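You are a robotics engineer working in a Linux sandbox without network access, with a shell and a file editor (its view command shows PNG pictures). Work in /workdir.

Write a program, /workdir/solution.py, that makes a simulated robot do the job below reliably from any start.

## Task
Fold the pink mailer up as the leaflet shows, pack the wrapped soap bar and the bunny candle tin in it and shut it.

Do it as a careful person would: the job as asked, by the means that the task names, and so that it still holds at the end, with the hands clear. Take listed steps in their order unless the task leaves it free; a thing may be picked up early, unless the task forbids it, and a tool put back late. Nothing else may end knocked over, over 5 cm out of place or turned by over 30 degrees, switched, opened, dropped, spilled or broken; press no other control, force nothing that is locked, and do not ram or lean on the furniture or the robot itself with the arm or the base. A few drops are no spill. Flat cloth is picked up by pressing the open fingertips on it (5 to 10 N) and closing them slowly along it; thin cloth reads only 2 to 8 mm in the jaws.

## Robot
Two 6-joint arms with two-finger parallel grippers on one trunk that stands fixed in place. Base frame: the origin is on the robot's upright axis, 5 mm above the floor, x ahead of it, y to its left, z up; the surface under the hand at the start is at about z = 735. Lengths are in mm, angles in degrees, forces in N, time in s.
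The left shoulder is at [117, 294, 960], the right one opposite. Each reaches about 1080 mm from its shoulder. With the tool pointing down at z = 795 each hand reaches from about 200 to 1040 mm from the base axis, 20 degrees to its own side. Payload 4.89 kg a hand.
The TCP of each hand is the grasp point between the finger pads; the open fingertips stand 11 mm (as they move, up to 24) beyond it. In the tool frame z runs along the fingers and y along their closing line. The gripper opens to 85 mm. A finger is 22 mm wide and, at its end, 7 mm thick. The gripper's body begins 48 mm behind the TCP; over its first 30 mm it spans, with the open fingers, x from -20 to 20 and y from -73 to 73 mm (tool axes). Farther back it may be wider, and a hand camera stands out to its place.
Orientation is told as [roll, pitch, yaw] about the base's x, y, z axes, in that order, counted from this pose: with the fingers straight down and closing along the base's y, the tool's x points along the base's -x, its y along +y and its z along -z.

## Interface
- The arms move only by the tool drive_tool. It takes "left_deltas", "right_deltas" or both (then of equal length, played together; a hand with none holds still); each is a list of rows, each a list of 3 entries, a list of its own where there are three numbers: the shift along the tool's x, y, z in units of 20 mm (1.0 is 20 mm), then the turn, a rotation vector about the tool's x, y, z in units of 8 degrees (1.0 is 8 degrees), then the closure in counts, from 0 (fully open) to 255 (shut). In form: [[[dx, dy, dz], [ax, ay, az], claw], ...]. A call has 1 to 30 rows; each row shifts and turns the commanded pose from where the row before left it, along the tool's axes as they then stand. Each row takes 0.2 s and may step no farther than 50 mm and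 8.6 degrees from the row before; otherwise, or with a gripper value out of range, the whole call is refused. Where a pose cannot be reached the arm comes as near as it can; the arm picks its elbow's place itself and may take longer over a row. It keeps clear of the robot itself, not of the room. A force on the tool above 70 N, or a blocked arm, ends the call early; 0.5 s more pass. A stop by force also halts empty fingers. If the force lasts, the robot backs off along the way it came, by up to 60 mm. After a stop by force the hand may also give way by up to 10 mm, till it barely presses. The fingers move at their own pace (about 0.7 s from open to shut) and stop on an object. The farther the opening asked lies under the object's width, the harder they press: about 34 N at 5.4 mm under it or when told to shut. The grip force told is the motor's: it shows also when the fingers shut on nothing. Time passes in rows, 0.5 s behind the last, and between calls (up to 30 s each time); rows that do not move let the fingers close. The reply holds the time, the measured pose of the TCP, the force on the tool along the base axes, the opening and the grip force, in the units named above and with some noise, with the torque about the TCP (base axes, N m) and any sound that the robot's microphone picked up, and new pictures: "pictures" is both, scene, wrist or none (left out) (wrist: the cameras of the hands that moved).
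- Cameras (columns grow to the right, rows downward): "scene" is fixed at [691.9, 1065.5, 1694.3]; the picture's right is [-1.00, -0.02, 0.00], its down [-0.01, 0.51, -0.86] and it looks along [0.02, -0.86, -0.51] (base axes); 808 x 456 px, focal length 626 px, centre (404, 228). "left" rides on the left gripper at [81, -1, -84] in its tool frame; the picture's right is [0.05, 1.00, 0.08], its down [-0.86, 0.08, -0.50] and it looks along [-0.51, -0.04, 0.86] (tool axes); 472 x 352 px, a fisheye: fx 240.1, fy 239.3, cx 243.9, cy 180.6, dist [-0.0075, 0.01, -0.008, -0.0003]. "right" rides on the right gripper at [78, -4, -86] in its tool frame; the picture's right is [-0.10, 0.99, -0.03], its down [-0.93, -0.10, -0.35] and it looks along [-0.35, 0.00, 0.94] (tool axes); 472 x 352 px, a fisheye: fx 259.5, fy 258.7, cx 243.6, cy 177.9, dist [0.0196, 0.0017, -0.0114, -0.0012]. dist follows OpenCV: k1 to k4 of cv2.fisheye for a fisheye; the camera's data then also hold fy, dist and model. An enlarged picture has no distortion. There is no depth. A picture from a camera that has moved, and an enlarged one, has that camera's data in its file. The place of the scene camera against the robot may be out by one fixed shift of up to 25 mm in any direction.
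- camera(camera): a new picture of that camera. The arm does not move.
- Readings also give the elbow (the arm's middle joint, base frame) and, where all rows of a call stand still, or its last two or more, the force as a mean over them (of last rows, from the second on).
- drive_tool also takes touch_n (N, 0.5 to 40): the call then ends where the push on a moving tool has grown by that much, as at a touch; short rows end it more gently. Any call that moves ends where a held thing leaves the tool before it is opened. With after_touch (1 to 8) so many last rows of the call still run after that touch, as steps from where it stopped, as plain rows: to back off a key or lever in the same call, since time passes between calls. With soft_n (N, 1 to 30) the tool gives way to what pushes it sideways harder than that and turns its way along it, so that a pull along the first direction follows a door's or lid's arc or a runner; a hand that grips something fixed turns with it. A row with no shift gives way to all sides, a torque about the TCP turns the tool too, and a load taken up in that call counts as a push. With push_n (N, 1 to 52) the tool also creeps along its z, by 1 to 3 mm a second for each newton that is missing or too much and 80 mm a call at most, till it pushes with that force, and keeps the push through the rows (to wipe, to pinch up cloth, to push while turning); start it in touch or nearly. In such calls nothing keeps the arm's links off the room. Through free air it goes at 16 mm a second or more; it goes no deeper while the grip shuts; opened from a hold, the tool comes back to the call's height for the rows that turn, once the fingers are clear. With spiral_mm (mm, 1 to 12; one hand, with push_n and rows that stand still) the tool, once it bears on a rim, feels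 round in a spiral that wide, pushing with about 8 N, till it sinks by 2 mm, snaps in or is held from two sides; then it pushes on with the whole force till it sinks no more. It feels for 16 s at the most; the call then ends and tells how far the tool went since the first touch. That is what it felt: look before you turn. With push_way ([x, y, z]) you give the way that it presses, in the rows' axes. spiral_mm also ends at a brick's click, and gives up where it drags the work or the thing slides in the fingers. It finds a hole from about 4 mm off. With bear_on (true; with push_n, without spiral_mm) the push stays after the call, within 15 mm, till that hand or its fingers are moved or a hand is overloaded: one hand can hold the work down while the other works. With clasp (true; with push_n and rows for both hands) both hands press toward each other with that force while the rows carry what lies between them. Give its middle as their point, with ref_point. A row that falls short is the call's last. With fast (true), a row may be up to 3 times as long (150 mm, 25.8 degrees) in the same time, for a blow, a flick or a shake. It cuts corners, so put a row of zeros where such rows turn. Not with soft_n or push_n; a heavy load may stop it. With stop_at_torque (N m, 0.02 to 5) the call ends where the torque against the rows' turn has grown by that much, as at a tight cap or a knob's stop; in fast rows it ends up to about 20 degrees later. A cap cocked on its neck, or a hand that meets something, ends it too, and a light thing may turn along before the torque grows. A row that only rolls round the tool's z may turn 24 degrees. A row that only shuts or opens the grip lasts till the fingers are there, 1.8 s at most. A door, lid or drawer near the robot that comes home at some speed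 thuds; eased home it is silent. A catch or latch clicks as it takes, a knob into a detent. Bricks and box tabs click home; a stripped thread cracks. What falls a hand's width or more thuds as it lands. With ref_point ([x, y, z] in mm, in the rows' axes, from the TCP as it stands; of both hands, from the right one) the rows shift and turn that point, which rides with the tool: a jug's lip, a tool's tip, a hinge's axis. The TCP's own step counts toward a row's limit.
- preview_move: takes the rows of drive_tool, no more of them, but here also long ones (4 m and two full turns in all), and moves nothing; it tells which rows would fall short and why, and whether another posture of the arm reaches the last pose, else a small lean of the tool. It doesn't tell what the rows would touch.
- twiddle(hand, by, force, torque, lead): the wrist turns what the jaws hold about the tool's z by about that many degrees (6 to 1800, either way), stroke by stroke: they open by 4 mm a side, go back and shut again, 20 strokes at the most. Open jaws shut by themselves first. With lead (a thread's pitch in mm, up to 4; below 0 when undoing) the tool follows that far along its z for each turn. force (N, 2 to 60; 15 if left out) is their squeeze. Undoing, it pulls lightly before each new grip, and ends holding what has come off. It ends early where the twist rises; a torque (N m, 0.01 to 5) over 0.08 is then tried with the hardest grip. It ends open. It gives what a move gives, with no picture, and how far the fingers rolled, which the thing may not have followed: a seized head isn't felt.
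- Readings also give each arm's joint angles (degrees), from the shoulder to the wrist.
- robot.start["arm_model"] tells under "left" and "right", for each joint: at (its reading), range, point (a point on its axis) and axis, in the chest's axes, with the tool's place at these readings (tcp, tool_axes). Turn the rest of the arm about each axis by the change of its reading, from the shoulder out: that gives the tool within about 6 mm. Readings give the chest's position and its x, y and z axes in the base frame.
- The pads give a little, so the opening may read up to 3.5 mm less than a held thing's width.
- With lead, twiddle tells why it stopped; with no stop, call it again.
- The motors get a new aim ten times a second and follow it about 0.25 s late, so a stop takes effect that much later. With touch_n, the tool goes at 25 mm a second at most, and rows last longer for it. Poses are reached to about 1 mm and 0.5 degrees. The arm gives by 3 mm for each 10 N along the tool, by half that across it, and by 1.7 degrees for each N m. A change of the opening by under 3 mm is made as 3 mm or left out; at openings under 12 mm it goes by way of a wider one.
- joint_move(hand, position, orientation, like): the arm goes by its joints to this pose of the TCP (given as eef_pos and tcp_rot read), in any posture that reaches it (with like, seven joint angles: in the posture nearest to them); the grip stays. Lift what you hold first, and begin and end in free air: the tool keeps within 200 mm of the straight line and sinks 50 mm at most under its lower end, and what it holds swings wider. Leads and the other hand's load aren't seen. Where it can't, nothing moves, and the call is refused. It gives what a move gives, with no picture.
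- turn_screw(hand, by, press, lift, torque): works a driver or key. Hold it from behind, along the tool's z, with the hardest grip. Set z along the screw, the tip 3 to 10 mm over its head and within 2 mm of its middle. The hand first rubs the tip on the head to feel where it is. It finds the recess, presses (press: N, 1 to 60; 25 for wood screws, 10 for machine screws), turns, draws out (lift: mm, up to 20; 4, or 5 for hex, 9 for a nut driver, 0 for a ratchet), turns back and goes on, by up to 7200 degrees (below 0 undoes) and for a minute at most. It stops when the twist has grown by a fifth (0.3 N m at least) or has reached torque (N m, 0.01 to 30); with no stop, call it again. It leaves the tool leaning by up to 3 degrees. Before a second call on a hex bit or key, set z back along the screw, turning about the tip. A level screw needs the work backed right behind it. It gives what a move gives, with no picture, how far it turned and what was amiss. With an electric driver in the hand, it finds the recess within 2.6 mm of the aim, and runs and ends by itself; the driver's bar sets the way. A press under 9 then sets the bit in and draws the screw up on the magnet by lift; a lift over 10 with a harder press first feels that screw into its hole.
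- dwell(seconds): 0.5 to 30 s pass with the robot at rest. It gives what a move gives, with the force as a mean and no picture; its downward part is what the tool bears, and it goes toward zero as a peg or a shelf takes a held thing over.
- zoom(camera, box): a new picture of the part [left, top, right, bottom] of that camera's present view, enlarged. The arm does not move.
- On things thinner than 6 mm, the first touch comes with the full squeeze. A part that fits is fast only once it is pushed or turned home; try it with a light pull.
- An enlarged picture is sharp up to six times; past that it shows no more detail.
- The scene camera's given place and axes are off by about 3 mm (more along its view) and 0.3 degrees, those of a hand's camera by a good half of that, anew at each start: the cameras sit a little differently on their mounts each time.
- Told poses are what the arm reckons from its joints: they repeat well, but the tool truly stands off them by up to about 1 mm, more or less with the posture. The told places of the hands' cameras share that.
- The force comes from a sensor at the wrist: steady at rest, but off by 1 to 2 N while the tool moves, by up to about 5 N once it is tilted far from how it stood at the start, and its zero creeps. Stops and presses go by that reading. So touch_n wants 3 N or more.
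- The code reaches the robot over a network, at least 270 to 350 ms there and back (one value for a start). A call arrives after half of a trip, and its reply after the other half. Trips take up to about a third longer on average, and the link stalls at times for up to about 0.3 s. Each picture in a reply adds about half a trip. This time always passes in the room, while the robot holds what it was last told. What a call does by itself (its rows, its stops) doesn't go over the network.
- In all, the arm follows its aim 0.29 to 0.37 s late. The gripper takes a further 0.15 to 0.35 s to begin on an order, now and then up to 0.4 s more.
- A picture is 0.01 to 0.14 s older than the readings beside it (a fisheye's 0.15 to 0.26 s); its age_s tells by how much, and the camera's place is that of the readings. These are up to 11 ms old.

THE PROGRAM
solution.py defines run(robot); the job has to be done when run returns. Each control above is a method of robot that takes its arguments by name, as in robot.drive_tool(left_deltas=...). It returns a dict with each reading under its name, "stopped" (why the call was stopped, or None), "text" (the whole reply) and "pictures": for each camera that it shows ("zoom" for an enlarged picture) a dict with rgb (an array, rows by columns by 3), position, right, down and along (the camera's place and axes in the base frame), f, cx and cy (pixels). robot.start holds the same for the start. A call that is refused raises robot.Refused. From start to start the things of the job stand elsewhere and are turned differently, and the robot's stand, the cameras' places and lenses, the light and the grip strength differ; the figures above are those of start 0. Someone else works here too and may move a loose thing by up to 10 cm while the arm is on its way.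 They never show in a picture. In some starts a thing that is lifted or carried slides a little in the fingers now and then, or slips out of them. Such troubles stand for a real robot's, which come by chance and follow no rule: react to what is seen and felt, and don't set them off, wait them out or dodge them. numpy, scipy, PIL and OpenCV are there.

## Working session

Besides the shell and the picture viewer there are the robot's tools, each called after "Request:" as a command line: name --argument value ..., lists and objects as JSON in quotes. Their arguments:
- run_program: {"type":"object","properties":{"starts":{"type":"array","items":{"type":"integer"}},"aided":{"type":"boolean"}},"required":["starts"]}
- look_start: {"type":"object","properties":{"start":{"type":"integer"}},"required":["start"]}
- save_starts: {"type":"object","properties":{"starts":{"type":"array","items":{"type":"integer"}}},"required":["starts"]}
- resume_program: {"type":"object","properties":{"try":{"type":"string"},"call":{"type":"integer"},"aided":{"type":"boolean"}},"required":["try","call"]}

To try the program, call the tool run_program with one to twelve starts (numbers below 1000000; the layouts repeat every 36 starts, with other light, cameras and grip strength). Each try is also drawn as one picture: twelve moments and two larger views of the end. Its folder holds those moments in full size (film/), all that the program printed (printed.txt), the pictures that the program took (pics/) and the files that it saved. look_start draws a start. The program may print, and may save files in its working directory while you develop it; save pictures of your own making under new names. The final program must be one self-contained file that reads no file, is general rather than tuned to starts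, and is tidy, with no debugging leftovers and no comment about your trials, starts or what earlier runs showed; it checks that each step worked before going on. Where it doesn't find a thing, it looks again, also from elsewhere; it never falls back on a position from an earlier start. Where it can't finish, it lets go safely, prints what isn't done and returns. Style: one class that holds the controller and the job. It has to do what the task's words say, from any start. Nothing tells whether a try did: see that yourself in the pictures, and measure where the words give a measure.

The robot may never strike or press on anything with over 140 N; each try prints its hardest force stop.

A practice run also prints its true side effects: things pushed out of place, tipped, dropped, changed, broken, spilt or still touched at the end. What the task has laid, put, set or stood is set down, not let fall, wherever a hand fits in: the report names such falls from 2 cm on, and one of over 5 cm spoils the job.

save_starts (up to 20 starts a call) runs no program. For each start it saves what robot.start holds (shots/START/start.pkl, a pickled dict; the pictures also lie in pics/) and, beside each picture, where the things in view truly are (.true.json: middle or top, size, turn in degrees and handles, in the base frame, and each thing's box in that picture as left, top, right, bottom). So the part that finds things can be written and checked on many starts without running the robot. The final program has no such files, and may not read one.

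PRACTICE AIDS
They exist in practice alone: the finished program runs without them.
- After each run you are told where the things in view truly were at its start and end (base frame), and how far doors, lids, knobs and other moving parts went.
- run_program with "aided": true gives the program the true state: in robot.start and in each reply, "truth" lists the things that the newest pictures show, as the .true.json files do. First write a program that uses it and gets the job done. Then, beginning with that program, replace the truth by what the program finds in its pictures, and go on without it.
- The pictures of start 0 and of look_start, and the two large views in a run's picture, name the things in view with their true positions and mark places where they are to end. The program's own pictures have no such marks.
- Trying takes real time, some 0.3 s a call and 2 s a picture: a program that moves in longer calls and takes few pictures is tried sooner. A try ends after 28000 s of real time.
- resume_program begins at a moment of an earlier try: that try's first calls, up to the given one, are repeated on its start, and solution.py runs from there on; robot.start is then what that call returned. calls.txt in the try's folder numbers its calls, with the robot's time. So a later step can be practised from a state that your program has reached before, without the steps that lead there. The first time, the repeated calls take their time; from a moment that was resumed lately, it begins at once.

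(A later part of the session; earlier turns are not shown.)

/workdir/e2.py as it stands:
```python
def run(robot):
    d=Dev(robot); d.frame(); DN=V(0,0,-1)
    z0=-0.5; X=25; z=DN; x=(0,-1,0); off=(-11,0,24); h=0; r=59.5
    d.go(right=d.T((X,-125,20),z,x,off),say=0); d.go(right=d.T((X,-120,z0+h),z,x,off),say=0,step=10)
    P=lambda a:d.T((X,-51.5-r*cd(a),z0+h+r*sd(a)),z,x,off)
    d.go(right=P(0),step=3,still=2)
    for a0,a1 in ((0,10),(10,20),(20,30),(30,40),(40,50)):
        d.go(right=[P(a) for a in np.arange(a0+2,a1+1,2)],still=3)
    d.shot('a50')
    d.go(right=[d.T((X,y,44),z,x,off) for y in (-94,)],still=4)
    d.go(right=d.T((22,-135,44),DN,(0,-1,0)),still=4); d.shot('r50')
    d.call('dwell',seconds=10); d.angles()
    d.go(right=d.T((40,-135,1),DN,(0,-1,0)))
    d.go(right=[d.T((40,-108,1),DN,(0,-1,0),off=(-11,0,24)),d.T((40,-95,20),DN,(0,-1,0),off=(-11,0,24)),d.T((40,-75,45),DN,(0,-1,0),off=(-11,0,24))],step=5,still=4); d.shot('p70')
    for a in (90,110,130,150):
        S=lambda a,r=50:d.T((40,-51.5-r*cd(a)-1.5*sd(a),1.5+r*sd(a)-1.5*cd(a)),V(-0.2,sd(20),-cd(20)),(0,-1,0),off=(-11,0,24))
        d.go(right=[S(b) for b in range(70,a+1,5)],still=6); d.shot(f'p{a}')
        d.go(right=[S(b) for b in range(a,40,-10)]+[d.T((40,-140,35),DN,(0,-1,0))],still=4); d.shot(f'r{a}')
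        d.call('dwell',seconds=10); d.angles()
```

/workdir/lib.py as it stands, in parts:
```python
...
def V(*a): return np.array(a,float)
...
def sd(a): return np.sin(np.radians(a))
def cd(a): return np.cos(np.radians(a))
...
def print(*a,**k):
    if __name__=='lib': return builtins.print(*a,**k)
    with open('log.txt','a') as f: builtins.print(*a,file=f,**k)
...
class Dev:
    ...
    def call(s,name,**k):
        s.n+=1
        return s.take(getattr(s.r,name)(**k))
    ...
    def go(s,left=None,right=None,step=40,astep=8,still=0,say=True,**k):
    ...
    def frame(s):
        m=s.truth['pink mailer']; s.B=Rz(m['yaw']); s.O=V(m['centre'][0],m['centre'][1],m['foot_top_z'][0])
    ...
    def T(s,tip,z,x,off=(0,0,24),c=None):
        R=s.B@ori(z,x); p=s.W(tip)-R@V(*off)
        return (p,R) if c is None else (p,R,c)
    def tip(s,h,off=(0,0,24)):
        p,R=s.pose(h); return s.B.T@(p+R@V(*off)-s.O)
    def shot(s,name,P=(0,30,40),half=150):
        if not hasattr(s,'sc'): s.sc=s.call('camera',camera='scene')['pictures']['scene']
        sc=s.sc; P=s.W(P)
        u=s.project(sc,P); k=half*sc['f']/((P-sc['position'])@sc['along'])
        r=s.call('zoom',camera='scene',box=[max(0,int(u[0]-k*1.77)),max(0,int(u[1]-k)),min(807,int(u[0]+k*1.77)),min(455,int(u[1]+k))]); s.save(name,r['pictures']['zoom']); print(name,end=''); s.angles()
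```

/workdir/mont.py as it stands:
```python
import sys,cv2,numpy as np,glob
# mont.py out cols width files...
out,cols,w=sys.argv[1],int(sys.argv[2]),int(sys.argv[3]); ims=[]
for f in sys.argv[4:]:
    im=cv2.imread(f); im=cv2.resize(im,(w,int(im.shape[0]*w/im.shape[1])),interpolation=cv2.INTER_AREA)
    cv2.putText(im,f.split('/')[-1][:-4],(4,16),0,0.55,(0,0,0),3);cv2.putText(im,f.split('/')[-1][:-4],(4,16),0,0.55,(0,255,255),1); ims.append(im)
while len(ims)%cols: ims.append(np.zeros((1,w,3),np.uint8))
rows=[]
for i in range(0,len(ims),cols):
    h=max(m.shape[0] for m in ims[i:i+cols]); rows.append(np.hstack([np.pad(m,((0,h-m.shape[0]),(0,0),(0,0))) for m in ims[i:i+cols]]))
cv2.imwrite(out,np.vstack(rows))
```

```bash
cd /workdir; ./L; cd last; python3 ../../mont.py ../../v/a.png 3 600 a50.png r50.png p90.png r90.png p150.png r150.png
```

```text
#3 t107 r err [-0.5 -3.1  0.2] F [ 1.5 -9.5  4.7] op 0.0    @[0. 0. 1.] y-81 t0
#4 t110 r err [-0.2 -3.1 -2.1] F [-1.2 -8.3 -1.6] op 0.0   fw=7.2 @[0. 0. 1.] y-81 t0
#5 t112 r err [-0.1  0.3 -0.2] F [ 0.4 -0.2  0. ] op 0.0    @[0. 0. 1.] y-81 t0
#6 t115 r err [-0.4 -0.3  0.1] F [ 0.6 -0.3  0. ] op 0.0    @[0. 0. 1.] y-81 t0
#7 t117 r err [0.2 0.2 0.1] F [ 0.6 -0.2 -0.6] op 0.0    @[0. 0. 1.] y-81 t0
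#8 t120 r err [-0.   0.2 -0.4] F [ 0.5 -0.7 -0.1] op 0.0    @[0. 0. 1.] y-81 t0
a50    @[0. 0. 1.] y-81 t0
#11 t123 r err [0.2 0.1 0. ] F [ 0.8 -0.   0.1] op 0.0    @[0. 0. 1.] y-81 t0
#12 t125 r err [-0.   0.3  0.3] F [0.5 0.4 0.8] op 0.0    @[0. 0. 1.] y-81 t0
r50    @[0. 0. 1.] y-81 t0
    @[0. 0. 1.] y-81 t0
#15 t138 r err [-0.2  0.3 -0.2] F [ 0.1 -0.5  0.5] op 0.0    @[0. 0. 1.] y-81 t0
#16 t143 r err [-0.7  0.4  0.1] F [ 0.3 -0.8 -0.1] op 0.0    @[0.5 3.  1. ] y-80 t0
p70    @[0.5 3.  1. ] y-80 t0
#18 t147 r err [-0.2  0.6 -0.2] F [ 1.6 -0.3 -0.6] op 0.0    @[0.5 3.  1. ] y-80 t0
p90    @[0.5 3.  1. ] y-80 t0
#20 t151 r err [-0.1  0.5  0.2] F [0.1 0.1 0.2] op 0.0    @[0.5 3.  1. ] y-80 t0
r90    @[0.5 3.  1. ] y-80 t0
    @[0.5 3.  1. ] y-80 t0
#23 t166 r err [-0.7  0.5 -0. ] F [ 1.6 -0.6 -1.2] op 0.0    @[0.5 3.  1. ] y-80 t0
p110    @[0.5 3.  1. ] y-80 t0
#25 t171 r err [-0.5  0.9  0.2] F [ 0.4 -0.4  0.3] op 0.0    @[0.5 3.  1. ] y-80 t0
r110    @[0.5 3.  1. ] y-80 t0
    @[0.5 3.  1. ] y-80 t0
#28 t187 r err [-0.3  0.6 -0.5] F [ 1.6 -1.  -0.9] op 0.0    @[0.5 3.  1. ] y-80 t0
p130    @[0.5 3.  1. ] y-80 t0
#30 t192 r err [-0.3  0.5  0.8] F [0.4 0.1 0.3] op 0.0    @[1.5 2.8 1. ] y-80 t0
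r130    @[1.5 2.8 1. ] y-80 t0
    @[1.5 2.8 1. ] y-80 t0
#33 t209 r err [-0.9  1.3  0.1] F [ 1.3 -0.5 -0.7] op 0.0    @[1.5 2.8 1. ] y-80 t0
p150    @[1.5 2.8 1. ] y-80 t0
#35 t214 r err [-0.1  1.1  0.9] F [ 0.5 -0.1 -0.1] op 0.0    @[1.5 2.8 1. ] y-80 t0
r150    @[1.5 2.8 1. ] y-80 t0
    @[1.5 2.8 1. ] y-80 t0
```

View /workdir/v/a.png

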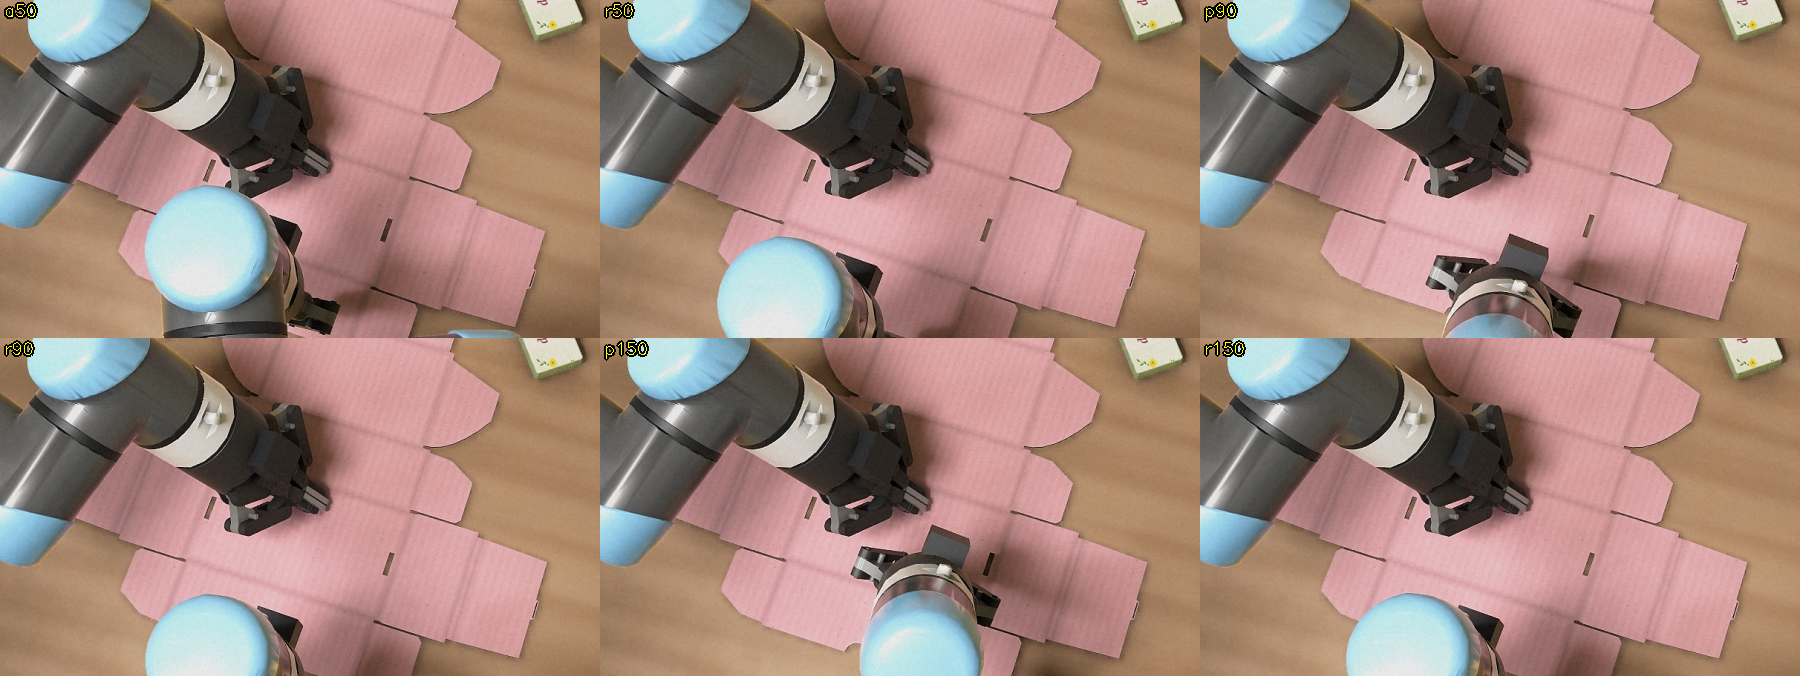

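```bash
cd /workdir; python3 - <<'E'
s=open('e2.py').read()
s=s.replace("    P=lambda a:d.T((X,-51.5-r*cd(a),z0+h+r*sd(a)),z,x,off)\n","""    p,R=d.cmd['left']; d.go(left=(p-V(0,0,7),R),step=3,still=2)
    def P(a):
        r=np.interp(a,[0,20],[59.5,55]); return d.T((X,-51.5-r*cd(a),z0+h+r*sd(a)),z,x,off)
""")
s=s.replace("((0,10),(10,20),(20,30),(30,40),(40,50))","((0,10),(10,16),(16,22),(22,28),(28,34),(34,40),(40,50))")
s=s.replace("    d.shot('a50')\n","    d.shot('a50')\n    if d.truth['pink mailer front wall']['now']<5: return\n")
open('e2.py','w').write(s)
E
cat lib.py e2.py > solution.py
```

```text
(no output)
```

Request:
resume_program --try "009_start4" --call 61 --aided true

```text
start 4: the program ran to its end; ended at 231 s after 40 calls; force stops 0; side effects: gift mailer is still touched; picture: runs/011_start4/film.png
truly, at the start (base frame, mm): pink mailer middle [591.0, 77.0, 732.0], turned -81.0 degrees; wrapped soap bar middle [876.0, -35.0, 742.0], turned -132.0 degrees; pink mailer inside top [595.0, 78.0, 734.0], turned -81.0 degrees; bunny candle tin middle [723.0, 304.0, 740.0], turned 104.0 degrees; pink mailer left inner wall middle [560.0, 268.0, 732.0], turned to -0.0 degrees (shut 90.0, open 0.0); pink mailer left wall top middle [565.0, 235.0, 732.0], turned to -0.0 degrees (shut 90.0, open 0.0); pink mailer left outer wall middle [571.0, 200.0, 732.0], turned to -0.0 degrees (shut 90.0, open 0.0); pink mailer right inner wall middle [622.0, -114.0, 732.0], turned to -0.0 degrees (shut 90.0, open 0.0); pink mailer right wall top middle [616.0, -81.0, 732.0], turned to -0.0 degrees (shut 90.0, open 0.0); pink mailer right front ear middle [528.0, -47.0, 732.0], turned to -0.0 degrees (shut 90.0, open 0.0); pink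 mailer left back ear middle [653.0, 201.0, 732.0], turned to 0.0 degrees (shut 90.0, open 0.0); pink mailer right outer wall middle [611.0, -46.0, 732.0], turned to -0.0 degrees (shut 90.0, open 0.0); pink mailer left front ear middle [492.0, 175.0, 732.0], turned to -0.0 degrees (shut 90.0, open 0.0); pink mailer left lid wing middle [736.0, 207.0, 732.0], turned to 0.0 degrees (shut 90.0, open 0.0); striped carousel roof middle [556.0, 483.0, 753.0], turned -97.0 degrees; pink mailer right back ear middle [689.0, -21.0, 732.0], turned to 0.0 degrees (shut 90.0, open 0.0)
truly, at the end (base frame, mm): pink mailer middle [593.0, 77.0, 732.0], turned -81.0 degrees; wrapped soap bar middle [876.0, -35.0, 742.0], turned -132.0 degrees; pink mailer inside top [597.0, 78.0, 734.0], turned -81.0 degrees; bunny candle tin middle [723.0, 304.0, 740.0], turned 104.0 degrees; pink mailer back wall middle [675.0, 90.0, 732.0], turned to 0.0 degrees (shut 90.0, open 0.0); pink mailer front wall middle [538.0, 68.0, 763.0], turned to 81.9 degrees (shut 90.0, open 0.0); pink mailer right front ear middle [554.0, -44.0, 762.0], turned to -8.2 degrees (shut 90.0, open 0.0); pink mailer left back ear middle [655.0, 201.0, 732.0], turned to 0.0 degrees (shut 90.0, open 0.0); pink mailer right back ear middle [692.0, -21.0, 732.0], turned to 0.0 degrees (shut 90.0, open 0.0); pink mailer left outer wall middle [573.0, 200.0, 732.0], turned to 0.0 degrees (shut 90.0, open 0.0); pink mailer lid middle [756.0, 104.0, 732.0], turned to -0.0 degrees (shut 90.0, open 0.0); pink mailer right outer wall middle [614.0, -46.0, 732.0], turned to 0.0 degrees (shut 90.0, open 0.0); pink mailer left front ear middle [517.0, 178.0, 762.0], turned to -8.2 degrees (shut 90.0, open 0.0); pink mailer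 left wall top middle [567.0, 235.0, 732.0], turned to -0.0 degrees (shut 90.0, open 0.0); pink mailer left lid wing middle [738.0, 207.0, 732.0], turned to 0.0 degrees (shut 90.0, open 0.0); pink mailer right wall top middle [619.0, -81.0, 732.0], turned to -0.0 degrees (shut 90.0, open 0.0)
truly, parts that move: pink mailer left inner wall turns from 90 (shut) to 0 (open) degrees: -0 at the start, -0 to -0 on the way, -0 at the end; pink mailer left wall top turns from 90 (shut) to 0 (open) degrees: -0 at the start, -0 to -0 on the way, -0 at the end; pink mailer left outer wall turns from 90 (shut) to 0 (open) degrees: -0 at the start, -0 to -0 on the way, 0 at the end; pink mailer right inner wall turns from 90 (shut) to 0 (open) degrees: -0 at the start, -0 to -0 on the way, -0 at the end; pink mailer right wall top turns from 90 (shut) to 0 (open) degrees: -0 at the start, -0 to -0 on the way, -0 at the end; pink mailer right front ear turns from 90 (shut) to 0 (open) degrees: -0 at the start, -23 to -0 on the way, -8.2 at the end; pink mailer left back ear turns from 90 (shut) to 0 (open) degrees: 0 at the start, 0 to 0 on the way, 0 at the end; pink mailer right outer wall turns from 90 (shut) to 0 (open) degrees: -0 at the start, -0 to -0 on the way, 0 at the end
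```

```bash
cd /workdir; ./L
```

```text
#3 t107 l err [-0.1 -0.1  6.8] F [-2.6 -6.5 36.6] op 0.0    @[0. 0. 1.] y-81 t0
#4 t109 r err [-0.1 -3.   0.1] F [ 1.3 -7.8  3. ] op 0.0    @[0. 0. 1.] y-81 t0
#5 t112 r err [-0.1 -5.2 -1.5] F [  1.2 -13.6  -0.2] op 0.0   fw=7.3 @[0. 0. 1.] y-81 t0
#6 t114 r err [-0.2 -6.5 -2.2] F [  0.9 -18.3   0.1] op 0.0   fw=11.8 @[0. 0. 1.] y-81 t0
#7 t116 r err [-0.2 -7.7 -1.5] F [  2.2 -21.1   1.6] op 0.0   fw=17.6 @[0. 0. 1.] y-81 t0
#8 t118 r err [ 0.1 -7.5 -0.4] F [  2.1 -21.2   4.4] op 0.0   fw=23.7 @[0. 0. 1.] y-81 t0
#9 t120 r err [-0.2 -7.6  0.6] F [  3.3 -24.1   8. ] op 0.0   fw=29.6 @[0.2 1.  1. ] y-81 t0
#10 t122 r err [ 0.1 -7.   2.4] F [  4.  -22.9  11.5] op 0.0   fw=36.7 @[0.2 1.  1. ] y-81 t0
#11 t125 r err [-0.2 -5.7  5. ] F [  3.9 -19.5  15.6] op 0.0   fw=47.9 @[0.2 1.  1. ] y-81 t0
a50   fw=47.9 @[0.2 1.  1. ] y-81 t0
#14 t128 r err [-0.1 -1.2  0.7] F [ 1.5 -6.5  2.7] op 0.0   fw=45.1 @[0.2 1.  1. ] y-81 t0
#15 t130 r err [0.2 0.1 0.1] F [0.4 0.  0.1] op 0.0   fw=22.2 @[0.2 1.  1. ] y-81 t0
r50   fw=22.2 @[0.2 1.  1. ] y-81 t0
   fw=22.2 @[0.2 1.  1. ] y-81 t0
#18 t143 r err [-0.3 -0.2  0. ] F [ 0.4 -0.2  0.5] op 0.0   fw=22.2 @[0.2 1.  1. ] y-81 t0
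#19 t148 r err [-0.3 -0.5 -1.4] F [-0.2 -3.5 -1. ] op 0.0   fw=67.3 @[0.2 1.  1. ] y-81 t0
p70   fw=67.3 @[0.2 1.  1. ] y-81 t0
#21 t152 r err [-0.2 -0.6  0.2] F [ 0.1 -4.4  0.2] op 0.0   fw=87.4 @[0.2 1.  1. ] y-81 t0
p90   fw=87.4 @[0.2 1.  1. ] y-81 t0
#23 t156 r err [-0.6  0.4  0.2] F [ 1.  -0.3  0.1] op 0.0   fw=46.2 @[0.2 1.  1. ] y-81 t0
r90   fw=46.2 @[0.2 1.  1. ] y-81 t0
   fw=46.2 @[0.2 1.  1. ] y-81 t0
#26 t172 r err [-0.7  0.6  0.7] F [ 3.3 -4.   0.4] op 0.0   fw=108.6 @[0.2 1.  1. ] y-81 t0
p110   fw=108.6 @[0.2 1.  1. ] y-81 t0
#28 t176 r err [-0.4  0.6  0.3] F [ 0.3 -0.1  0.4] op 0.0   fw=58.6 @[0.2 1.  1. ] y-81 t0
r110   fw=58.6 @[0.2 1.  1. ] y-81 t0
   fw=58.6 @[0.2 1.  1. ] y-81 t0
#31 t192 r err [-0.8 -0.   1.1] F [ 2.2 -2.6  2. ] op 0.0   fw=127.8 @[0.2 1.  1. ] y-81 t0
p130   fw=127.8 @[0.2 1.  1. ] y-81 t0
#33 t197 r err [-0.5  0.5  0.1] F [0.3 0.2 0.2] op 0.0   fw=70.7 @[0.2 1.  1. ] y-81 t0
r130   fw=70.7 @[0.2 1.  1. ] y-81 t0
   fw=70.7 @[0.2 1.  1. ] y-81 t0
#36 t214 r err [-0.9 -0.4  3.3] F [ 0.9 -7.5  6.5] op 0.0   fw=144.9 lfe=-22.7 rfe=-22.7 @[0.2 1.  1. ] y-81 t0
p150   fw=145.0 lfe=-23.0 rfe=-23.0 @[0.2 1.  1. ] y-81 t0
#38 t220 r err [-0.3  1.1  0.3] F [ 0.5 -0.1  0.5] op 0.0   fw=81.9 lfe=-8.2 rfe=-8.2 @[0.2 1.  1. ] y-81 t0
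r150   fw=81.9 lfe=-8.2 rfe=-8.2 @[0.2 1.  1. ] y-81 t0
   fw=81.9 lfe=-8.2 rfe=-8.2 @[0.2 1.  1. ] y-81 t0
```

```bash
cd /workdir; cat > e3.py <<'E'
def run(robot):
    d=Dev(robot); d.frame(); DN=V(0,0,-1)
    print(d.truth['pink mailer'],robot.start['left_eef_pos'],robot.start['right_eef_pos'])
    zl=V(sd(35),0,-cd(35)); xl=V(-1,0,0)
    hold=lambda z:d.T((0,40,z),zl,xl,off=(11,0,24),c=255)
    d.go(left=hold(60),right=d.T((22,-135,60),DN,(0,-1,0),c=255),say=0)
    d.go(left=hold(8),right=d.T((22,-135,6),DN,(0,-1,0)),say=0)
    d.go(left=hold(-13),right=d.T((22,-135,-4),DN,(0,-1,0)),step=4,still=2,pictures='scene')
    z0=d.tip('right')[2]; X=25; z=DN; x=(0,-1,0); off=(-11,0,24); h=0.2
    d.go(right=d.T((X,-120,z0+h+0.5),z,x,off),say=0,step=10)
    def P(a):
        r=np.interp(a,[0,15,40],[59.5,56,59]); return d.T((X,-51.5-r*cd(a),z0+h+r*sd(a)),z,x,off)
    d.go(right=P(0),step=3,still=2)
    d.go(right=[P(a) for a in np.arange(2,46,3)],still=3)
    if d.truth['pink mailer front wall']['now']<5: return
    d.go(right=d.T((22,-135,40),DN,(0,-1,0)),still=4)
    d.go(right=d.T((40,-135,1),DN,(0,-1,0)),say=0)
    d.go(right=[d.T((40,-108,1),DN,(0,-1,0),off=(-11,0,24)),d.T((40,-95,20),DN,(0,-1,0),off=(-11,0,24)),d.T((40,-75,45),DN,(0,-1,0),off=(-11,0,24))],step=10)
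    S=lambda a,r=50:d.T((40,-51.5-r*cd(a)-1.5*sd(a),1.5+r*sd(a)-1.5*cd(a)),V(-0.2,sd(20),-cd(20)),(0,-1,0),off=(-11,0,24))
    for a,w in ((120,0),(120,0),(120,15),(155,0),(170,0)):
        d.go(right=[S(b) for b in range(70,a+1,5)],still=2)
        if w: d.call('dwell',seconds=w)
        d.go(right=[S(b) for b in range(a,40,-15)],still=2)
E
cat lib.py e3.py > solution.py
```

```text
(no output)
```

Request:
run_program --starts '[40,76,112,148]' --aided true

```text
start 40: the program ran to its end; ended at 72 s after 20 calls; force stops 0; side effects: gift mailer is still touched; picture: runs/012_start40/film.png
truly, at the start (base frame, mm): pink mailer middle [591.0, 77.0, 732.0], turned -81.0 degrees; wrapped soap bar middle [876.0, -35.0, 742.0], turned -132.0 degrees; pink mailer inside top [595.0, 78.0, 734.0], turned -81.0 degrees; bunny candle tin middle [723.0, 304.0, 740.0], turned 104.0 degrees; pink mailer right front ear middle [528.0, -47.0, 732.0], turned to -0.0 degrees (shut 90.0, open 0.0); pink mailer right wall top middle [616.0, -81.0, 732.0], turned to -0.0 degrees (shut 90.0, open 0.0); pink mailer right outer wall middle [611.0, -46.0, 732.0], turned to -0.0 degrees (shut 90.0, open 0.0); pink mailer right inner wall middle [622.0, -114.0, 732.0], turned to -0.0 degrees (shut 90.0, open 0.0); pink mailer left back ear middle [653.0, 201.0, 732.0], turned to 0.0 degrees (shut 90.0, open 0.0); pink mailer left inner wall middle [560.0, 268.0, 732.0], turned to -0.0 degrees (shut 90.0, open 0.0); pink mailer left lid wing middle [736.0, 207.0, 732.0], turned to 0.0 degrees (shut 90.0, open 0.0); pink mailer left wall top middle [565.0, 235.0, 732.0], turned to -0.0 degrees (shut 90.0, open 0.0); pink mailer right back ear middle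 [689.0, -21.0, 732.0], turned to 0.0 degrees (shut 90.0, open 0.0); pink mailer front wall middle [509.0, 64.0, 732.0], turned to 0.0 degrees (shut 90.0, open 0.0); pink mailer left outer wall middle [571.0, 200.0, 732.0], turned to -0.0 degrees (shut 90.0, open 0.0); striped carousel roof middle [556.0, 483.0, 753.0], turned -97.0 degrees
truly, at the end (base frame, mm): pink mailer middle [598.0, 78.0, 732.0], turned -79.0 degrees; wrapped soap bar middle [876.0, -35.0, 742.0], turned -132.0 degrees; pink mailer inside top [602.0, 79.0, 734.0], turned -79.0 degrees; bunny candle tin middle [723.0, 304.0, 740.0], turned 104.0 degrees; pink mailer back wall middle [680.0, 93.0, 732.0], turned to 0.0 degrees (shut 90.0, open 0.0); pink mailer front wall middle [545.0, 68.0, 763.0], turned to 85.5 degrees (shut 90.0, open 0.0); pink mailer right front ear middle [553.0, -42.0, 761.0], turned to -32.1 degrees (shut 90.0, open 0.0); pink mailer left back ear middle [658.0, 203.0, 732.0], turned to 0.1 degrees (shut 90.0, open 0.0); pink mailer right back ear middle [699.0, -18.0, 732.0], turned to 0.1 degrees (shut 90.0, open 0.0); pink mailer left outer wall middle [575.0, 201.0, 732.0], turned to 0.0 degrees (shut 90.0, open 0.0); pink mailer lid middle [760.0, 108.0, 732.0], turned to -0.0 degrees (shut 90.0, open 0.0); pink mailer right outer wall middle [621.0, -45.0, 732.0], turned to 0.0 degrees (shut 90.0, open 0.0); pink mailer left front ear middle [513.0, 173.0, 761.0], turned to -32.1 degrees (shut 90.0, open 0.0); pink mailer left wall top middle [569.0, 235.0, 732.0], turned to -0.0 degrees (shut 90.0, open 0.0); pink mailer left lid wing middle [740.0, 211.0, 732.0], turned to -0.0 degrees (shut 90.0, open 0.0); pink mailer right lid wing middle [779.0, 5.0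, 732.0], turned to 0.0 degrees (shut 90.0, open 0.0)
truly, parts that move: pink mailer right front ear turns from 90 (shut) to 0 (open) degrees: -0 at the start, -61 to -0 on the way, -32.1 at the end; pink mailer right wall top turns from 90 (shut) to 0 (open) degrees: -0 at the start, -0 to -0 on the way, 0 at the end; pink mailer right outer wall turns from 90 (shut) to 0 (open) degrees: -0 at the start, -0 to 0.1 on the way, 0 at the end; pink mailer right inner wall turns from 90 (shut) to 0 (open) degrees: -0 at the start, -0 to -0 on the way, -0 at the end; pink mailer left back ear turns from 90 (shut) to 0 (open) degrees: 0 at the start, 0 to 0.1 on the way, 0.1 at the end; pink mailer left inner wall turns from 90 (shut) to 0 (open) degrees: -0 at the start, -0 to -0 on the way, -0 at the end; pink mailer left lid wing turns from 90 (shut) to 0 (open) degrees: 0 at the start, 0 to 0 on the way, -0 at the end; pink mailer left wall top turns from 90 (shut) to 0 (open) degrees: -0 at the start, -0 to -0 on the way, -0 at the end

start 76: the program ran to its end; ended at 74 s after 20 calls; force stops 0; side effects: gift mailer is still touched; picture: runs/012_start76/film.png
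truly, at the start (base frame, mm): pink mailer middle [591.0, 77.0, 732.0], turned -81.0 degrees; wrapped soap bar middle [876.0, -34.0, 742.0], turned -132.0 degrees; pink mailer inside top [595.0, 78.0, 734.0], turned -81.0 degrees; bunny candle tin middle [723.0, 304.0, 740.0], turned 104.0 degrees; pink mailer right inner wall middle [622.0, -114.0, 732.0], turned to -0.0 degrees (shut 90.0, open 0.0); pink mailer right wall top middle [616.0, -81.0, 732.0], turned to -0.0 degrees (shut 90.0, open 0.0); pink mailer right outer wall middle [611.0, -46.0, 732.0], turned to -0.0 degrees (shut 90.0, open 0.0); pink mailer right front ear middle [528.0, -47.0, 732.0], turned to -0.0 degrees (shut 90.0, open 0.0); pink mailer right back ear middle [689.0, -21.0, 732.0], turned to 0.0 degrees (shut 90.0, open 0.0); striped carousel roof middle [556.0, 483.0, 753.0], turned -97.0 degrees; pink mailer left inner wall middle [560.0, 268.0, 732.0], turned to -0.0 degrees (shut 90.0, open 0.0); pink mailer left wall top middle [565.0, 235.0, 732.0], turned to -0.0 degrees (shut 90.0, open 0.0); pink mailer right lid wing middle [770.0, 0.0, 732.0], turned to 0.0 degrees (shut 90.0, open 0.0); pink mailer left outer wall middle [571.0, 200.0, 732.0], turned to -0.0 degrees (shut 90.0, open 0.0); pink mailer left back ear middle [653.0, 201.0, 732.0], turned to 0.0 degrees (shut 90.0, open 0.0); pink mailer left front ear middle [492.0, 175.0, 732.0], turned to -0.0 degrees (shut 90.0, open 0.0)
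truly, at the end (base frame, mm): pink mailer middle [592.0, 77.0, 732.0], turned -81.0 degrees; wrapped soap bar middle [876.0, -34.0, 742.0], turned -132.0 degrees; pink mailer inside top [596.0, 77.0, 734.0], turned -81.0 degrees; bunny candle tin middle [723.0, 304.0, 740.0], turned 104.0 degrees; pink mailer back wall middle [674.0, 90.0, 732.0], turned to 0.0 degrees (shut 90.0, open 0.0); pink mailer front wall middle [541.0, 68.0, 764.0], turned to 88.3 degrees (shut 90.0, open 0.0); pink mailer right front ear middle [545.0, -41.0, 762.0], turned to -35.9 degrees (shut 90.0, open 0.0); pink mailer left back ear middle [654.0, 201.0, 732.0], turned to 0.0 degrees (shut 90.0, open 0.0); pink mailer right back ear middle [691.0, -21.0, 732.0], turned to 0.0 degrees (shut 90.0, open 0.0); pink mailer lid middle [755.0, 104.0, 732.0], turned to -0.0 degrees (shut 90.0, open 0.0); pink mailer left outer wall middle [572.0, 200.0, 732.0], turned to 0.0 degrees (shut 90.0, open 0.0); pink mailer right outer wall middle [613.0, -47.0, 732.0], turned to 0.0 degrees (shut 90.0, open 0.0); pink mailer left front ear middle [510.0, 173.0, 762.0], turned to -35.9 degrees (shut 90.0, open 0.0); pink mailer left wall top middle [566.0, 235.0, 732.0], turned to -0.0 degrees (shut 90.0, open 0.0); pink mailer left lid wing middle [737.0, 207.0, 732.0], turned to -0.0 degrees (shut 90.0, open 0.0); pink mailer right wall top middle [618.0, -81.0, 732.0], turned to -0.0 degrees (shut 90.0, open 0.0)
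truly, parts that move: pink mailer right inner wall turns from 90 (shut) to 0 (open) degrees: -0 at the start, -0 to -0 on the way, -0 at the end; pink mailer right wall top turns from 90 (shut) to 0 (open) degrees: -0 at the start, -0 to -0 on the way, -0 at the end; pink mailer right outer wall turns from 90 (shut) to 0 (open) degrees: -0 at the start, -0 to -0 on the way, 0 at the end; pink mailer right front ear turns from 90 (shut) to 0 (open) degrees: -0 at the start, -73.7 to -0 on the way, -35.9 at the end; pink mailer right back ear turns from 90 (shut) to 0 (open) degrees: 0 at the start, 0 to 0 on the way, 0 at the end; pink mailer left inner wall turns from 90 (shut) to 0 (open) degrees: -0 at the start, -0 to -0 on the way, -0 at the end; pink mailer left wall top turns from 90 (shut) to 0 (open) degrees: -0 at the start, -0 to -0 on the way, -0 at the end; pink mailer right lid wing turns from 90 (shut) to 0 (open) degrees: 0 at the start, 0 to 0 on the way, -0 at the end

start 112: the program ran to its end; ended at 15 s after 6 calls; force stops 0; side effects: gift mailer is still touched; picture: runs/012_start112/film.png
truly, at the start (base frame, mm): pink mailer middle [591.0, 77.0, 732.0], turned -81.0 degrees; wrapped soap bar middle [876.0, -35.0, 742.0], turned -132.0 degrees; pink mailer inside top [595.0, 78.0, 734.0], turned -81.0 degrees; bunny candle tin middle [723.0, 304.0, 740.0], turned 104.0 degrees; pink mailer left inner wall middle [560.0, 268.0, 732.0], turned to -0.0 degrees (shut 90.0, open 0.0); pink mailer left wall top middle [565.0, 235.0, 732.0], turned to -0.0 degrees (shut 90.0, open 0.0); pink mailer left outer wall middle [571.0, 200.0, 732.0], turned to -0.0 degrees (shut 90.0, open 0.0); pink mailer left front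 ear middle [492.0, 175.0, 732.0], turned to -0.0 degrees (shut 90.0, open 0.0); pink mailer left back ear middle [653.0, 201.0, 732.0], turned to 0.0 degrees (shut 90.0, open 0.0); striped carousel roof middle [556.0, 483.0, 753.0], turned -97.0 degrees; pink mailer right inner wall middle [622.0, -114.0, 732.0], turned to -0.0 degrees (shut 90.0, open 0.0); pink mailer front wall middle [509.0, 64.0, 732.0], turned to 0.0 degrees (shut 90.0, open 0.0); pink mailer left lid wing middle [736.0, 207.0, 732.0], turned to 0.0 degrees (shut 90.0, open 0.0); pink mailer right wall top middle [616.0, -81.0, 732.0], turned to -0.0 degrees (shut 90.0, open 0.0); pink mailer back wall middle [673.0, 90.0, 732.0], turned to -0.0 degrees (shut 90.0, open 0.0); pink mailer right outer wall middle [611.0, -46.0, 732.0], turned to -0.0 degrees (shut 90.0, open 0.0)
truly, at the end (base frame, mm): pink mailer middle [594.0, 77.0, 732.0], turned -80.0 degrees; wrapped soap bar middle [876.0, -35.0, 742.0], turned -132.0 degrees; pink mailer inside top [598.0, 78.0, 734.0], turned -80.0 degrees; bunny candle tin middle [723.0, 304.0, 740.0], turned 104.0 degrees; pink mailer back wall middle [676.0, 91.0, 732.0], turned to 0.0 degrees (shut 90.0, open 0.0); pink mailer front wall middle [512.0, 63.0, 732.0], turned to 0.1 degrees (shut 90.0, open 0.0); pink mailer right front ear middle [532.0, -48.0, 732.0], turned to 0.0 degrees (shut 90.0, open 0.0); pink mailer left back ear middle [656.0, 201.0, 732.0], turned to 0.0 degrees (shut 90.0, open 0.0); pink mailer right back ear middle [693.0, -21.0, 732.0], turned to 0.0 degrees (shut 90.0, open 0.0); pink mailer lid middle [756.0, 104.0, 732.0], turned to -0.0 degrees (shut 90.0, open 0.0); pink mailer left outer wall middle [573.0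, 200.0, 732.0], turned to 0.0 degrees (shut 90.0, open 0.0); pink mailer right outer wall middle [614.0, -46.0, 732.0], turned to 0.0 degrees (shut 90.0, open 0.0); pink mailer left front ear middle [495.0, 174.0, 732.0], turned to 0.0 degrees (shut 90.0, open 0.0); pink mailer left lid wing middle [738.0, 208.0, 732.0], turned to 0.0 degrees (shut 90.0, open 0.0); pink mailer left wall top middle [567.0, 235.0, 732.0], turned to -0.0 degrees (shut 90.0, open 0.0); pink mailer right lid wing middle [773.0, 0.0, 732.0], turned to 0.0 degrees (shut 90.0, open 0.0)
truly, parts that move: pink mailer left inner wall turns from 90 (shut) to 0 (open) degrees: -0 at the start, -0 to -0 on the way, -0 at the end; pink mailer left wall top turns from 90 (shut) to 0 (open) degrees: -0 at the start, -0 to -0 on the way, -0 at the end; pink mailer left outer wall turns from 90 (shut) to 0 (open) degrees: -0 at the start, -0 to -0 on the way, 0 at the end; pink mailer left front ear turns from 90 (shut) to 0 (open) degrees: -0 at the start, -0 to -0 on the way, 0 at the end; pink mailer left back ear turns from 90 (shut) to 0 (open) degrees: 0 at the start, 0 to 0 on the way, 0 at the end; pink mailer right inner wall turns from 90 (shut) to 0 (open) degrees: -0 at the start, -0 to -0 on the way, -0 at the end; pink mailer front wall turns from 90 (shut) to 0 (open) degrees: 0 at the start, 0 to 0.1 on the way, 0.1 at the end; pink mailer left lid wing turns from 90 (shut) to 0 (open) degrees: 0 at the start, 0 to 0 on the way, 0 at the end

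start 148: the program ran to its end; ended at 75 s after 20 calls; force stops 0; side effects: gift mailer is still touched; picture: runs/012_start148/film.png
truly, at the start (base frame, mm): pink mailer middle [591.0, 77.0, 732.0], turned -81.0 degrees; wrapped soap bar middle [876.0, -35.0, 742.0], turned -132.0 degrees; pink mailer inside top [595.0, 78.0, 734.0], turned -81.0 degrees; bunny candle tin middle [723.0, 304.0, 740.0], turned 104.0 degrees; pink mailer right inner wall middle [622.0, -114.0, 732.0], turned to -0.0 degrees (shut 90.0, open 0.0); pink mailer right wall top middle [616.0, -81.0, 732.0], turned to -0.0 degrees (shut 90.0, open 0.0); pink mailer right outer wall middle [611.0, -46.0, 732.0], turned to -0.0 degrees (shut 90.0, open 0.0); striped carousel roof middle [556.0, 483.0, 753.0], turned -97.0 degrees; pink mailer right front ear middle [528.0, -47.0, 732.0], turned to -0.0 degrees (shut 90.0, open 0.0); pink mailer right back ear middle [689.0, -21.0, 732.0], turned to 0.0 degrees (shut 90.0, open 0.0); flowered carousel column middle [530.0, 625.0, 782.0], turned -98.0 degrees; pink mailer right lid wing middle [770.0, 0.0, 732.0], turned to 0.0 degrees (shut 90.0, open 0.0); pink mailer left inner wall middle [560.0, 268.0, 732.0], turned to -0.0 degrees (shut 90.0, open 0.0); carousel ceiling plate middle [737.0, 567.0, 742.0], turned -129.0 degrees; pink mailer left wall top middle [565.0, 235.0, 732.0], turned to -0.0 degrees (shut 90.0, open 0.0); pink mailer front wall middle [509.0, 64.0, 732.0], turned to 0.0 degrees (shut 90.0, open 0.0)
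truly, at the end (base frame, mm): pink mailer middle [593.0, 77.0, 732.0], turned -80.0 degrees; wrapped soap bar middle [876.0, -35.0, 742.0], turned -132.0 degrees; pink mailer inside top [597.0, 77.0, 734.0], turned -80.0 degrees; bunny candle tin middle [723.0, 304.0, 740.0], turned 104.0 degrees; pink mailer back wall middle [675.0, 91.0, 732.0], turned to 0.0 degrees (shut 90.0, open 0.0); pink mailer front wall middle [541.0, 68.0, 764.0], turned to 88.3 degrees (shut 90.0, open 0.0); pink mailer right front ear middle [547.0, -41.0, 762.0], turned to -35.9 degrees (shut 90.0, open 0.0); pink mailer left back ear middle [654.0, 201.0, 732.0], turned to 0.0 degrees (shut 90.0, open 0.0); pink mailer lid middle [755.0, 105.0, 732.0], turned to -0.0 degrees (shut 90.0, open 0.0); pink mailer right back ear middle [692.0, -20.0, 732.0], turned to 0.0 degrees (shut 90.0, open 0.0); pink mailer left outer wall middle [572.0, 200.0, 732.0], turned to 0.0 degrees (shut 90.0, open 0.0); pink mailer right outer wall middle [614.0, -46.0, 732.0], turned to 0.0 degrees (shut 90.0, open 0.0); pink mailer left front ear middle [510.0, 172.0, 762.0], turned to -35.9 degrees (shut 90.0, open 0.0); pink mailer left lid wing middle [737.0, 208.0, 732.0], turned to -0.0 degrees (shut 90.0, open 0.0); pink mailer left wall top middle [566.0, 234.0, 732.0], turned to -0.0 degrees (shut 90.0, open 0.0); pink mailer right lid wing middle [773.0, 1.0, 732.0], turned to -0.0 degrees (shut 90.0, open 0.0)
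truly, parts that move: pink mailer right inner wall turns from 90 (shut) to 0 (open) degrees: -0 at the start, -0 to -0 on the way, -0 at the end; pink mailer right wall top turns from 90 (shut) to 0 (open) degrees: -0 at the start, -0 to -0 on the way, -0 at the end; pink mailer right outer wall turns from 90 (shut) to 0 (open) degrees: -0 at the start, -0 to 0.1 on the way, 0 at the end; pink mailer right front ear turns from 90 (shut) to 0 (open) degrees: -0 at the start, -73.7 to -0 on the way, -35.9 at the end; pink mailer right back ear turns from 90 (shut) to 0 (open) degrees: 0 at the start, 0 to 0 on the way, 0 at the end; pink mailer right lid wing turns from 90 (shut) to 0 (open) degrees: 0 at the start, 0 to 0 on the way, -0 at the end; pink mailer left inner wall turns from 90 (shut) to 0 (open) degrees: -0 at the start, -0 to -0 on the way, -0 at the end; pink mailer left wall top turns from 90 (shut) to 0 (open) degrees: -0 at the start, -0 to -0 on the way, -0 at the end
```

```bash
cd /workdir; for d in $(ls -d runs/* | tail -4); do echo $d; cut -c1-200 $d/log.txt | sed 's/op 0.0//; s/ y-.*//'; tail -3 $d/printed.txt; done
```

```text
runs/012_start112
{'name': 'pink mailer', 'centre': [591.0, 77.0, 732.0], 'size': [186.0, 103.0, 3.0], 'yaw': -81.0, 'tilt': 0, 'foot_top_z': [731.0, 734.0]} [529.1, 283.5, 986.1] [666.5, -196.4, 1044.8]
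#3 t7 l err [ 0.4  0.5 14.7] F [-1.7 -7.8 32.3]     @[0. 0. 1.]
#3 t7 r err [-0.3 -0.5  3.9] F [ 2.7 -3.2  9.7]     @[0. 0. 1.]
#5 t10 r err [-0.7 -1.9  0.1] F [ 0.5 -4.7  0.3]     @[0.2 1.  1. ]
#6 t15 r err [-1.  -0.3  0.2] F [-0.  -0.1 -0.4]     @[0.5 3.  1. ]
runs/012_start148
{'name': 'pink mailer', 'centre': [591.0, 77.0, 732.0], 'size': [186.0, 103.0, 3.0], 'yaw': -81.0, 'tilt': 0, 'foot_top_z': [731.0, 734.0]} [622.9, 429.6, 1070.0] [622.8, -165.7, 1038.8]
#3 t7 l err [-0.1  0.1 14.8] F [-2.4 -7.8 36.5]     @[0. 0. 1.]
#3 t7 r err [-0.4  0.3  3.8] F [ 0.9 -0.9  9. ]     @[0. 0. 1.]
#5 t11 r err [-0.4 -3.1  1.2] F [ 0.5 -9.2  3.1]     @[0. 0. 1.]
#6 t16 r err [-0.1 -3.3  1.1] F [  3.4 -10.3   3.2]    fw=40.4 @[0.2 1.  1. ]
#7 t18 r err [-0.3  0.2  0.7] F [-0.2  1.1 -0.4]    fw=16.2 @[0.2 1.  1. ]
#9 t22 r err [-0.2 -1.3 -1.3] F [-1.9 -2.7 -2.2]    bw=0.9 fw=65.4 @[0.2 1.  2. ]
#10 t26 r err [-0.9 -1.   0.4] F [-1.  -3.5  0.8]    fw=116.4 @[0.2 1.  1. ]
#11 t29 r err [-0.4 -0.3  0.2] F [-0.   0.6  0.2]    fw=60.4 @[0.2 1.  1. ]
#12 t33 r err [-0.4 -0.3  1.3] F [-1.8 -2.   3.6]    fw=116.6 @[0.3 2.  1. ]
#13 t35 r err [-0.6 -0.2  0.2] F [-0.5  0.3  0.8]    fw=64.1 @[0.3 2.  1. ]
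#14 t39 r err [-0.3 -0.1  1.1] F [-0.5 -2.3  3.3]    fw=116.9 @[0.3 2.  1. ]
#16 t58 r err [-0.3  0.7  0.3] F [-0.2  0.2  0. ]    fw=68.8 @[0.3 2.  1. ]
#17 t63 r err [-0.8 -1.   5.4] F [-0.6 -8.3 11.3]    fw=146.9 lfe=-27.0 rfe=-27.0 @[0.3 2.  1. ]
#18 t66 r err [-0.2  0.1  0.7] F [-0.3  0.4  0.2]    fw=79.9 lfe=-10.3 rfe=-10.3 @[0.3 2.  1. ]
#19 t71 r err [-0.2 -0.9  7.3] F [-1.4 -6.7 15.9]    fw=160.0 lfe=-73.7 rfe=-73.7 @[0.3 2.  1. ]
#20 t74 r err [-0.1  0.7  1. ] F [-0.5  0.8  0.2]    fw=88.3 lfe=-35.9 rfe=-35.9 @[0.3 2.  1. ]
runs/012_start40
{'name': 'pink mailer', 'centre': [591.0, 77.0, 732.0], 'size': [186.0, 103.0, 3.0], 'yaw': -81.0, 'tilt': 0, 'foot_top_z': [731.0, 734.0]} [680.0, 332.5, 971.6] [553.5, -87.9, 971.8]
#3 t7 l err [-0.1  0.6 15.1] F [ -2.5 -11.2  35.3]     @[0. 0. 1.]
#3 t7 r err [-0.3 -0.3  3.2] F [1.2 0.5 6.4]     @[0. 0. 1.]
#5 t10 r err [-0.2 -3.1  0.3] F [ 1.9 -7.7  2.8]     @[0.2 1.  1. ]
#6 t15 r err [-0.2 -0.3  0. ] F [ 0.2  0.1 -0.3]    fw=6.9 @[0.5 3.  1. ]
#7 t17 r err [-0.5 -0.1 -0.1] F [0.5 0.3 0.1]    fw=6.9 @[0.5 3.  1. ]
#9 t21 r err [-0.1 -2.5  1. ] F [ 0.7 -7.1  3.5]    fw=57.4 @[0.3 8.1 1. ]
#10 t25 r err [-0.5 -0.9  1. ] F [ 0.3 -3.3  3.3]    fw=108.7 @[0.3 8.1 1. ]
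#11 t27 r err [-0.1  0.3  0.1] F [ 0.5 -0.2  0.4]    fw=55.7 @[0.3 8.1 1. ]
#12 t31 r err [-0.3 -0.5  1. ] F [ 0.7 -2.8  3. ]    fw=109.5 @[0.3 8.1 1. ]
#13 t33 r err [-0.  -0.6 -0.2] F [ 0.7 -0.8  0.2]    fw=59.3 @[0.3 8.1 1. ]
#14 t37 r err [-0.3 -0.7  0.9] F [ 1.4 -3.4  2.8]    fw=109.2 @[0.3 8.1 1. ]
#16 t55 r err [-0.4  0.1 -0. ] F [1.  0.1 0.1]    fw=64.2 @[0.1 7.1 1. ]
#17 t60 r err [-0.5 -0.9  4.7] F [ 0.7 -6.9 10. ]    fw=143.0 lfe=-17.2 rfe=-17.2 @[0.1 7.1 1. ]
#18 t63 r err [-0.4 -0.4  0.3] F [0.9 0.1 0. ]    fw=76.3 lfe=-4.7 rfe=-4.7 @[0.1 7.1 1. ]
#19 t68 r err [-0.1  0.   7.7] F [-0.2 -3.4 13.7]    fw=156.6 lfe=-61.0 rfe=-61.0 @[0.1 7.1 1. ]
#20 t72 r err [-0.  -0.   0.7] F [ 0.9 -0.6  0.1]    fw=85.5 lfe=-32.1 rfe=-32.1 @[0.1 7.1 1. ]
runs/012_start76
{'name': 'pink mailer', 'centre': [591.0, 77.0, 732.0], 'size': [186.0, 103.0, 3.0], 'yaw': -81.0, 'tilt': 0, 'foot_top_z': [731.0, 734.0]} [549.3, 363.4, 1063.3] [623.3, -208.0, 996.4]
#3 t7 l err [-0.  -0.4 15. ] F [-3.8 -9.2 33.5]     @[0. 0. 1.]
#3 t7 r err [-0.2 -0.4  3.4] F [ 1.8 -1.3  7. ]     @[0. 0. 1.]
#5 t11 r err [-0.1 -3.7  0.8] F [  1.1 -10.4   3.8]     @[0. 0. 1.]
#6 t15 r err [ 0.1 -3.9  2.2] F [  3.2 -12.9   6.7]    fw=42.5 @[0. 0. 1.]
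#7 t17 r err [-0.1 -0.1  0.2] F [-0.1  0.3 -0.6]    fw=17.5 @[0. 0. 1.]
#9 t22 r err [-0.  -1.5 -1.4] F [-0.3 -2.2 -2.9]    fw=67.9 @[0. 0. 1.]
#10 t26 r err [-0.3 -1.3  1.1] F [ 0.2 -0.  -0.3]    fw=117.5 @[0. 0. 1.]
#11 t28 r err [ 0.2 -0.6  0.6] F [ 1.   3.5 -1. ]    fw=61.4 @[0. 0. 1.]
#12 t32 r err [-0.2 -1.   1.2] F [3.  0.3 0.2]    fw=117.6 @[0.2 1.  1. ]
#13 t35 r err [-0.5 -0.3  0.5] F [ 0.6  3.  -0.7]    fw=65.0 @[0.2 1.  1. ]
#14 t38 r err [-0.6 -0.3  1. ] F [-0.5  0.4  0.3]    fw=118.1 @[0.2 1.  1. ]
#16 t57 r err [0.  0.2 0.4] F [ 0.8  3.3 -0.9]    fw=69.6 @[0.2 1.  1. ]
#17 t62 r err [-0.6 -1.9  5.4] F [-0.1 -5.9  8.6]    fw=147.0 lfe=-27.5 rfe=-27.5 @[0.2 1.  1. ]
#18 t65 r err [-0.1 -0.3  0.8] F [ 0.9  3.6 -1.1]    fw=80.1 lfe=-10.3 rfe=-10.3 @[0.2 1.  1. ]
#19 t70 r err [-0.1 -0.9  7.5] F [ 0.6 -2.6 14.5]    fw=160.0 lfe=-73.7 rfe=-73.7 @[0.2 1.  1. ]
#20 t73 r err [ 0.1 -0.1  1.3] F [ 0.4  3.9 -1. ]    fw=88.3 lfe=-35.9 rfe=-35.9 @[0.2 1.  1. ]
```

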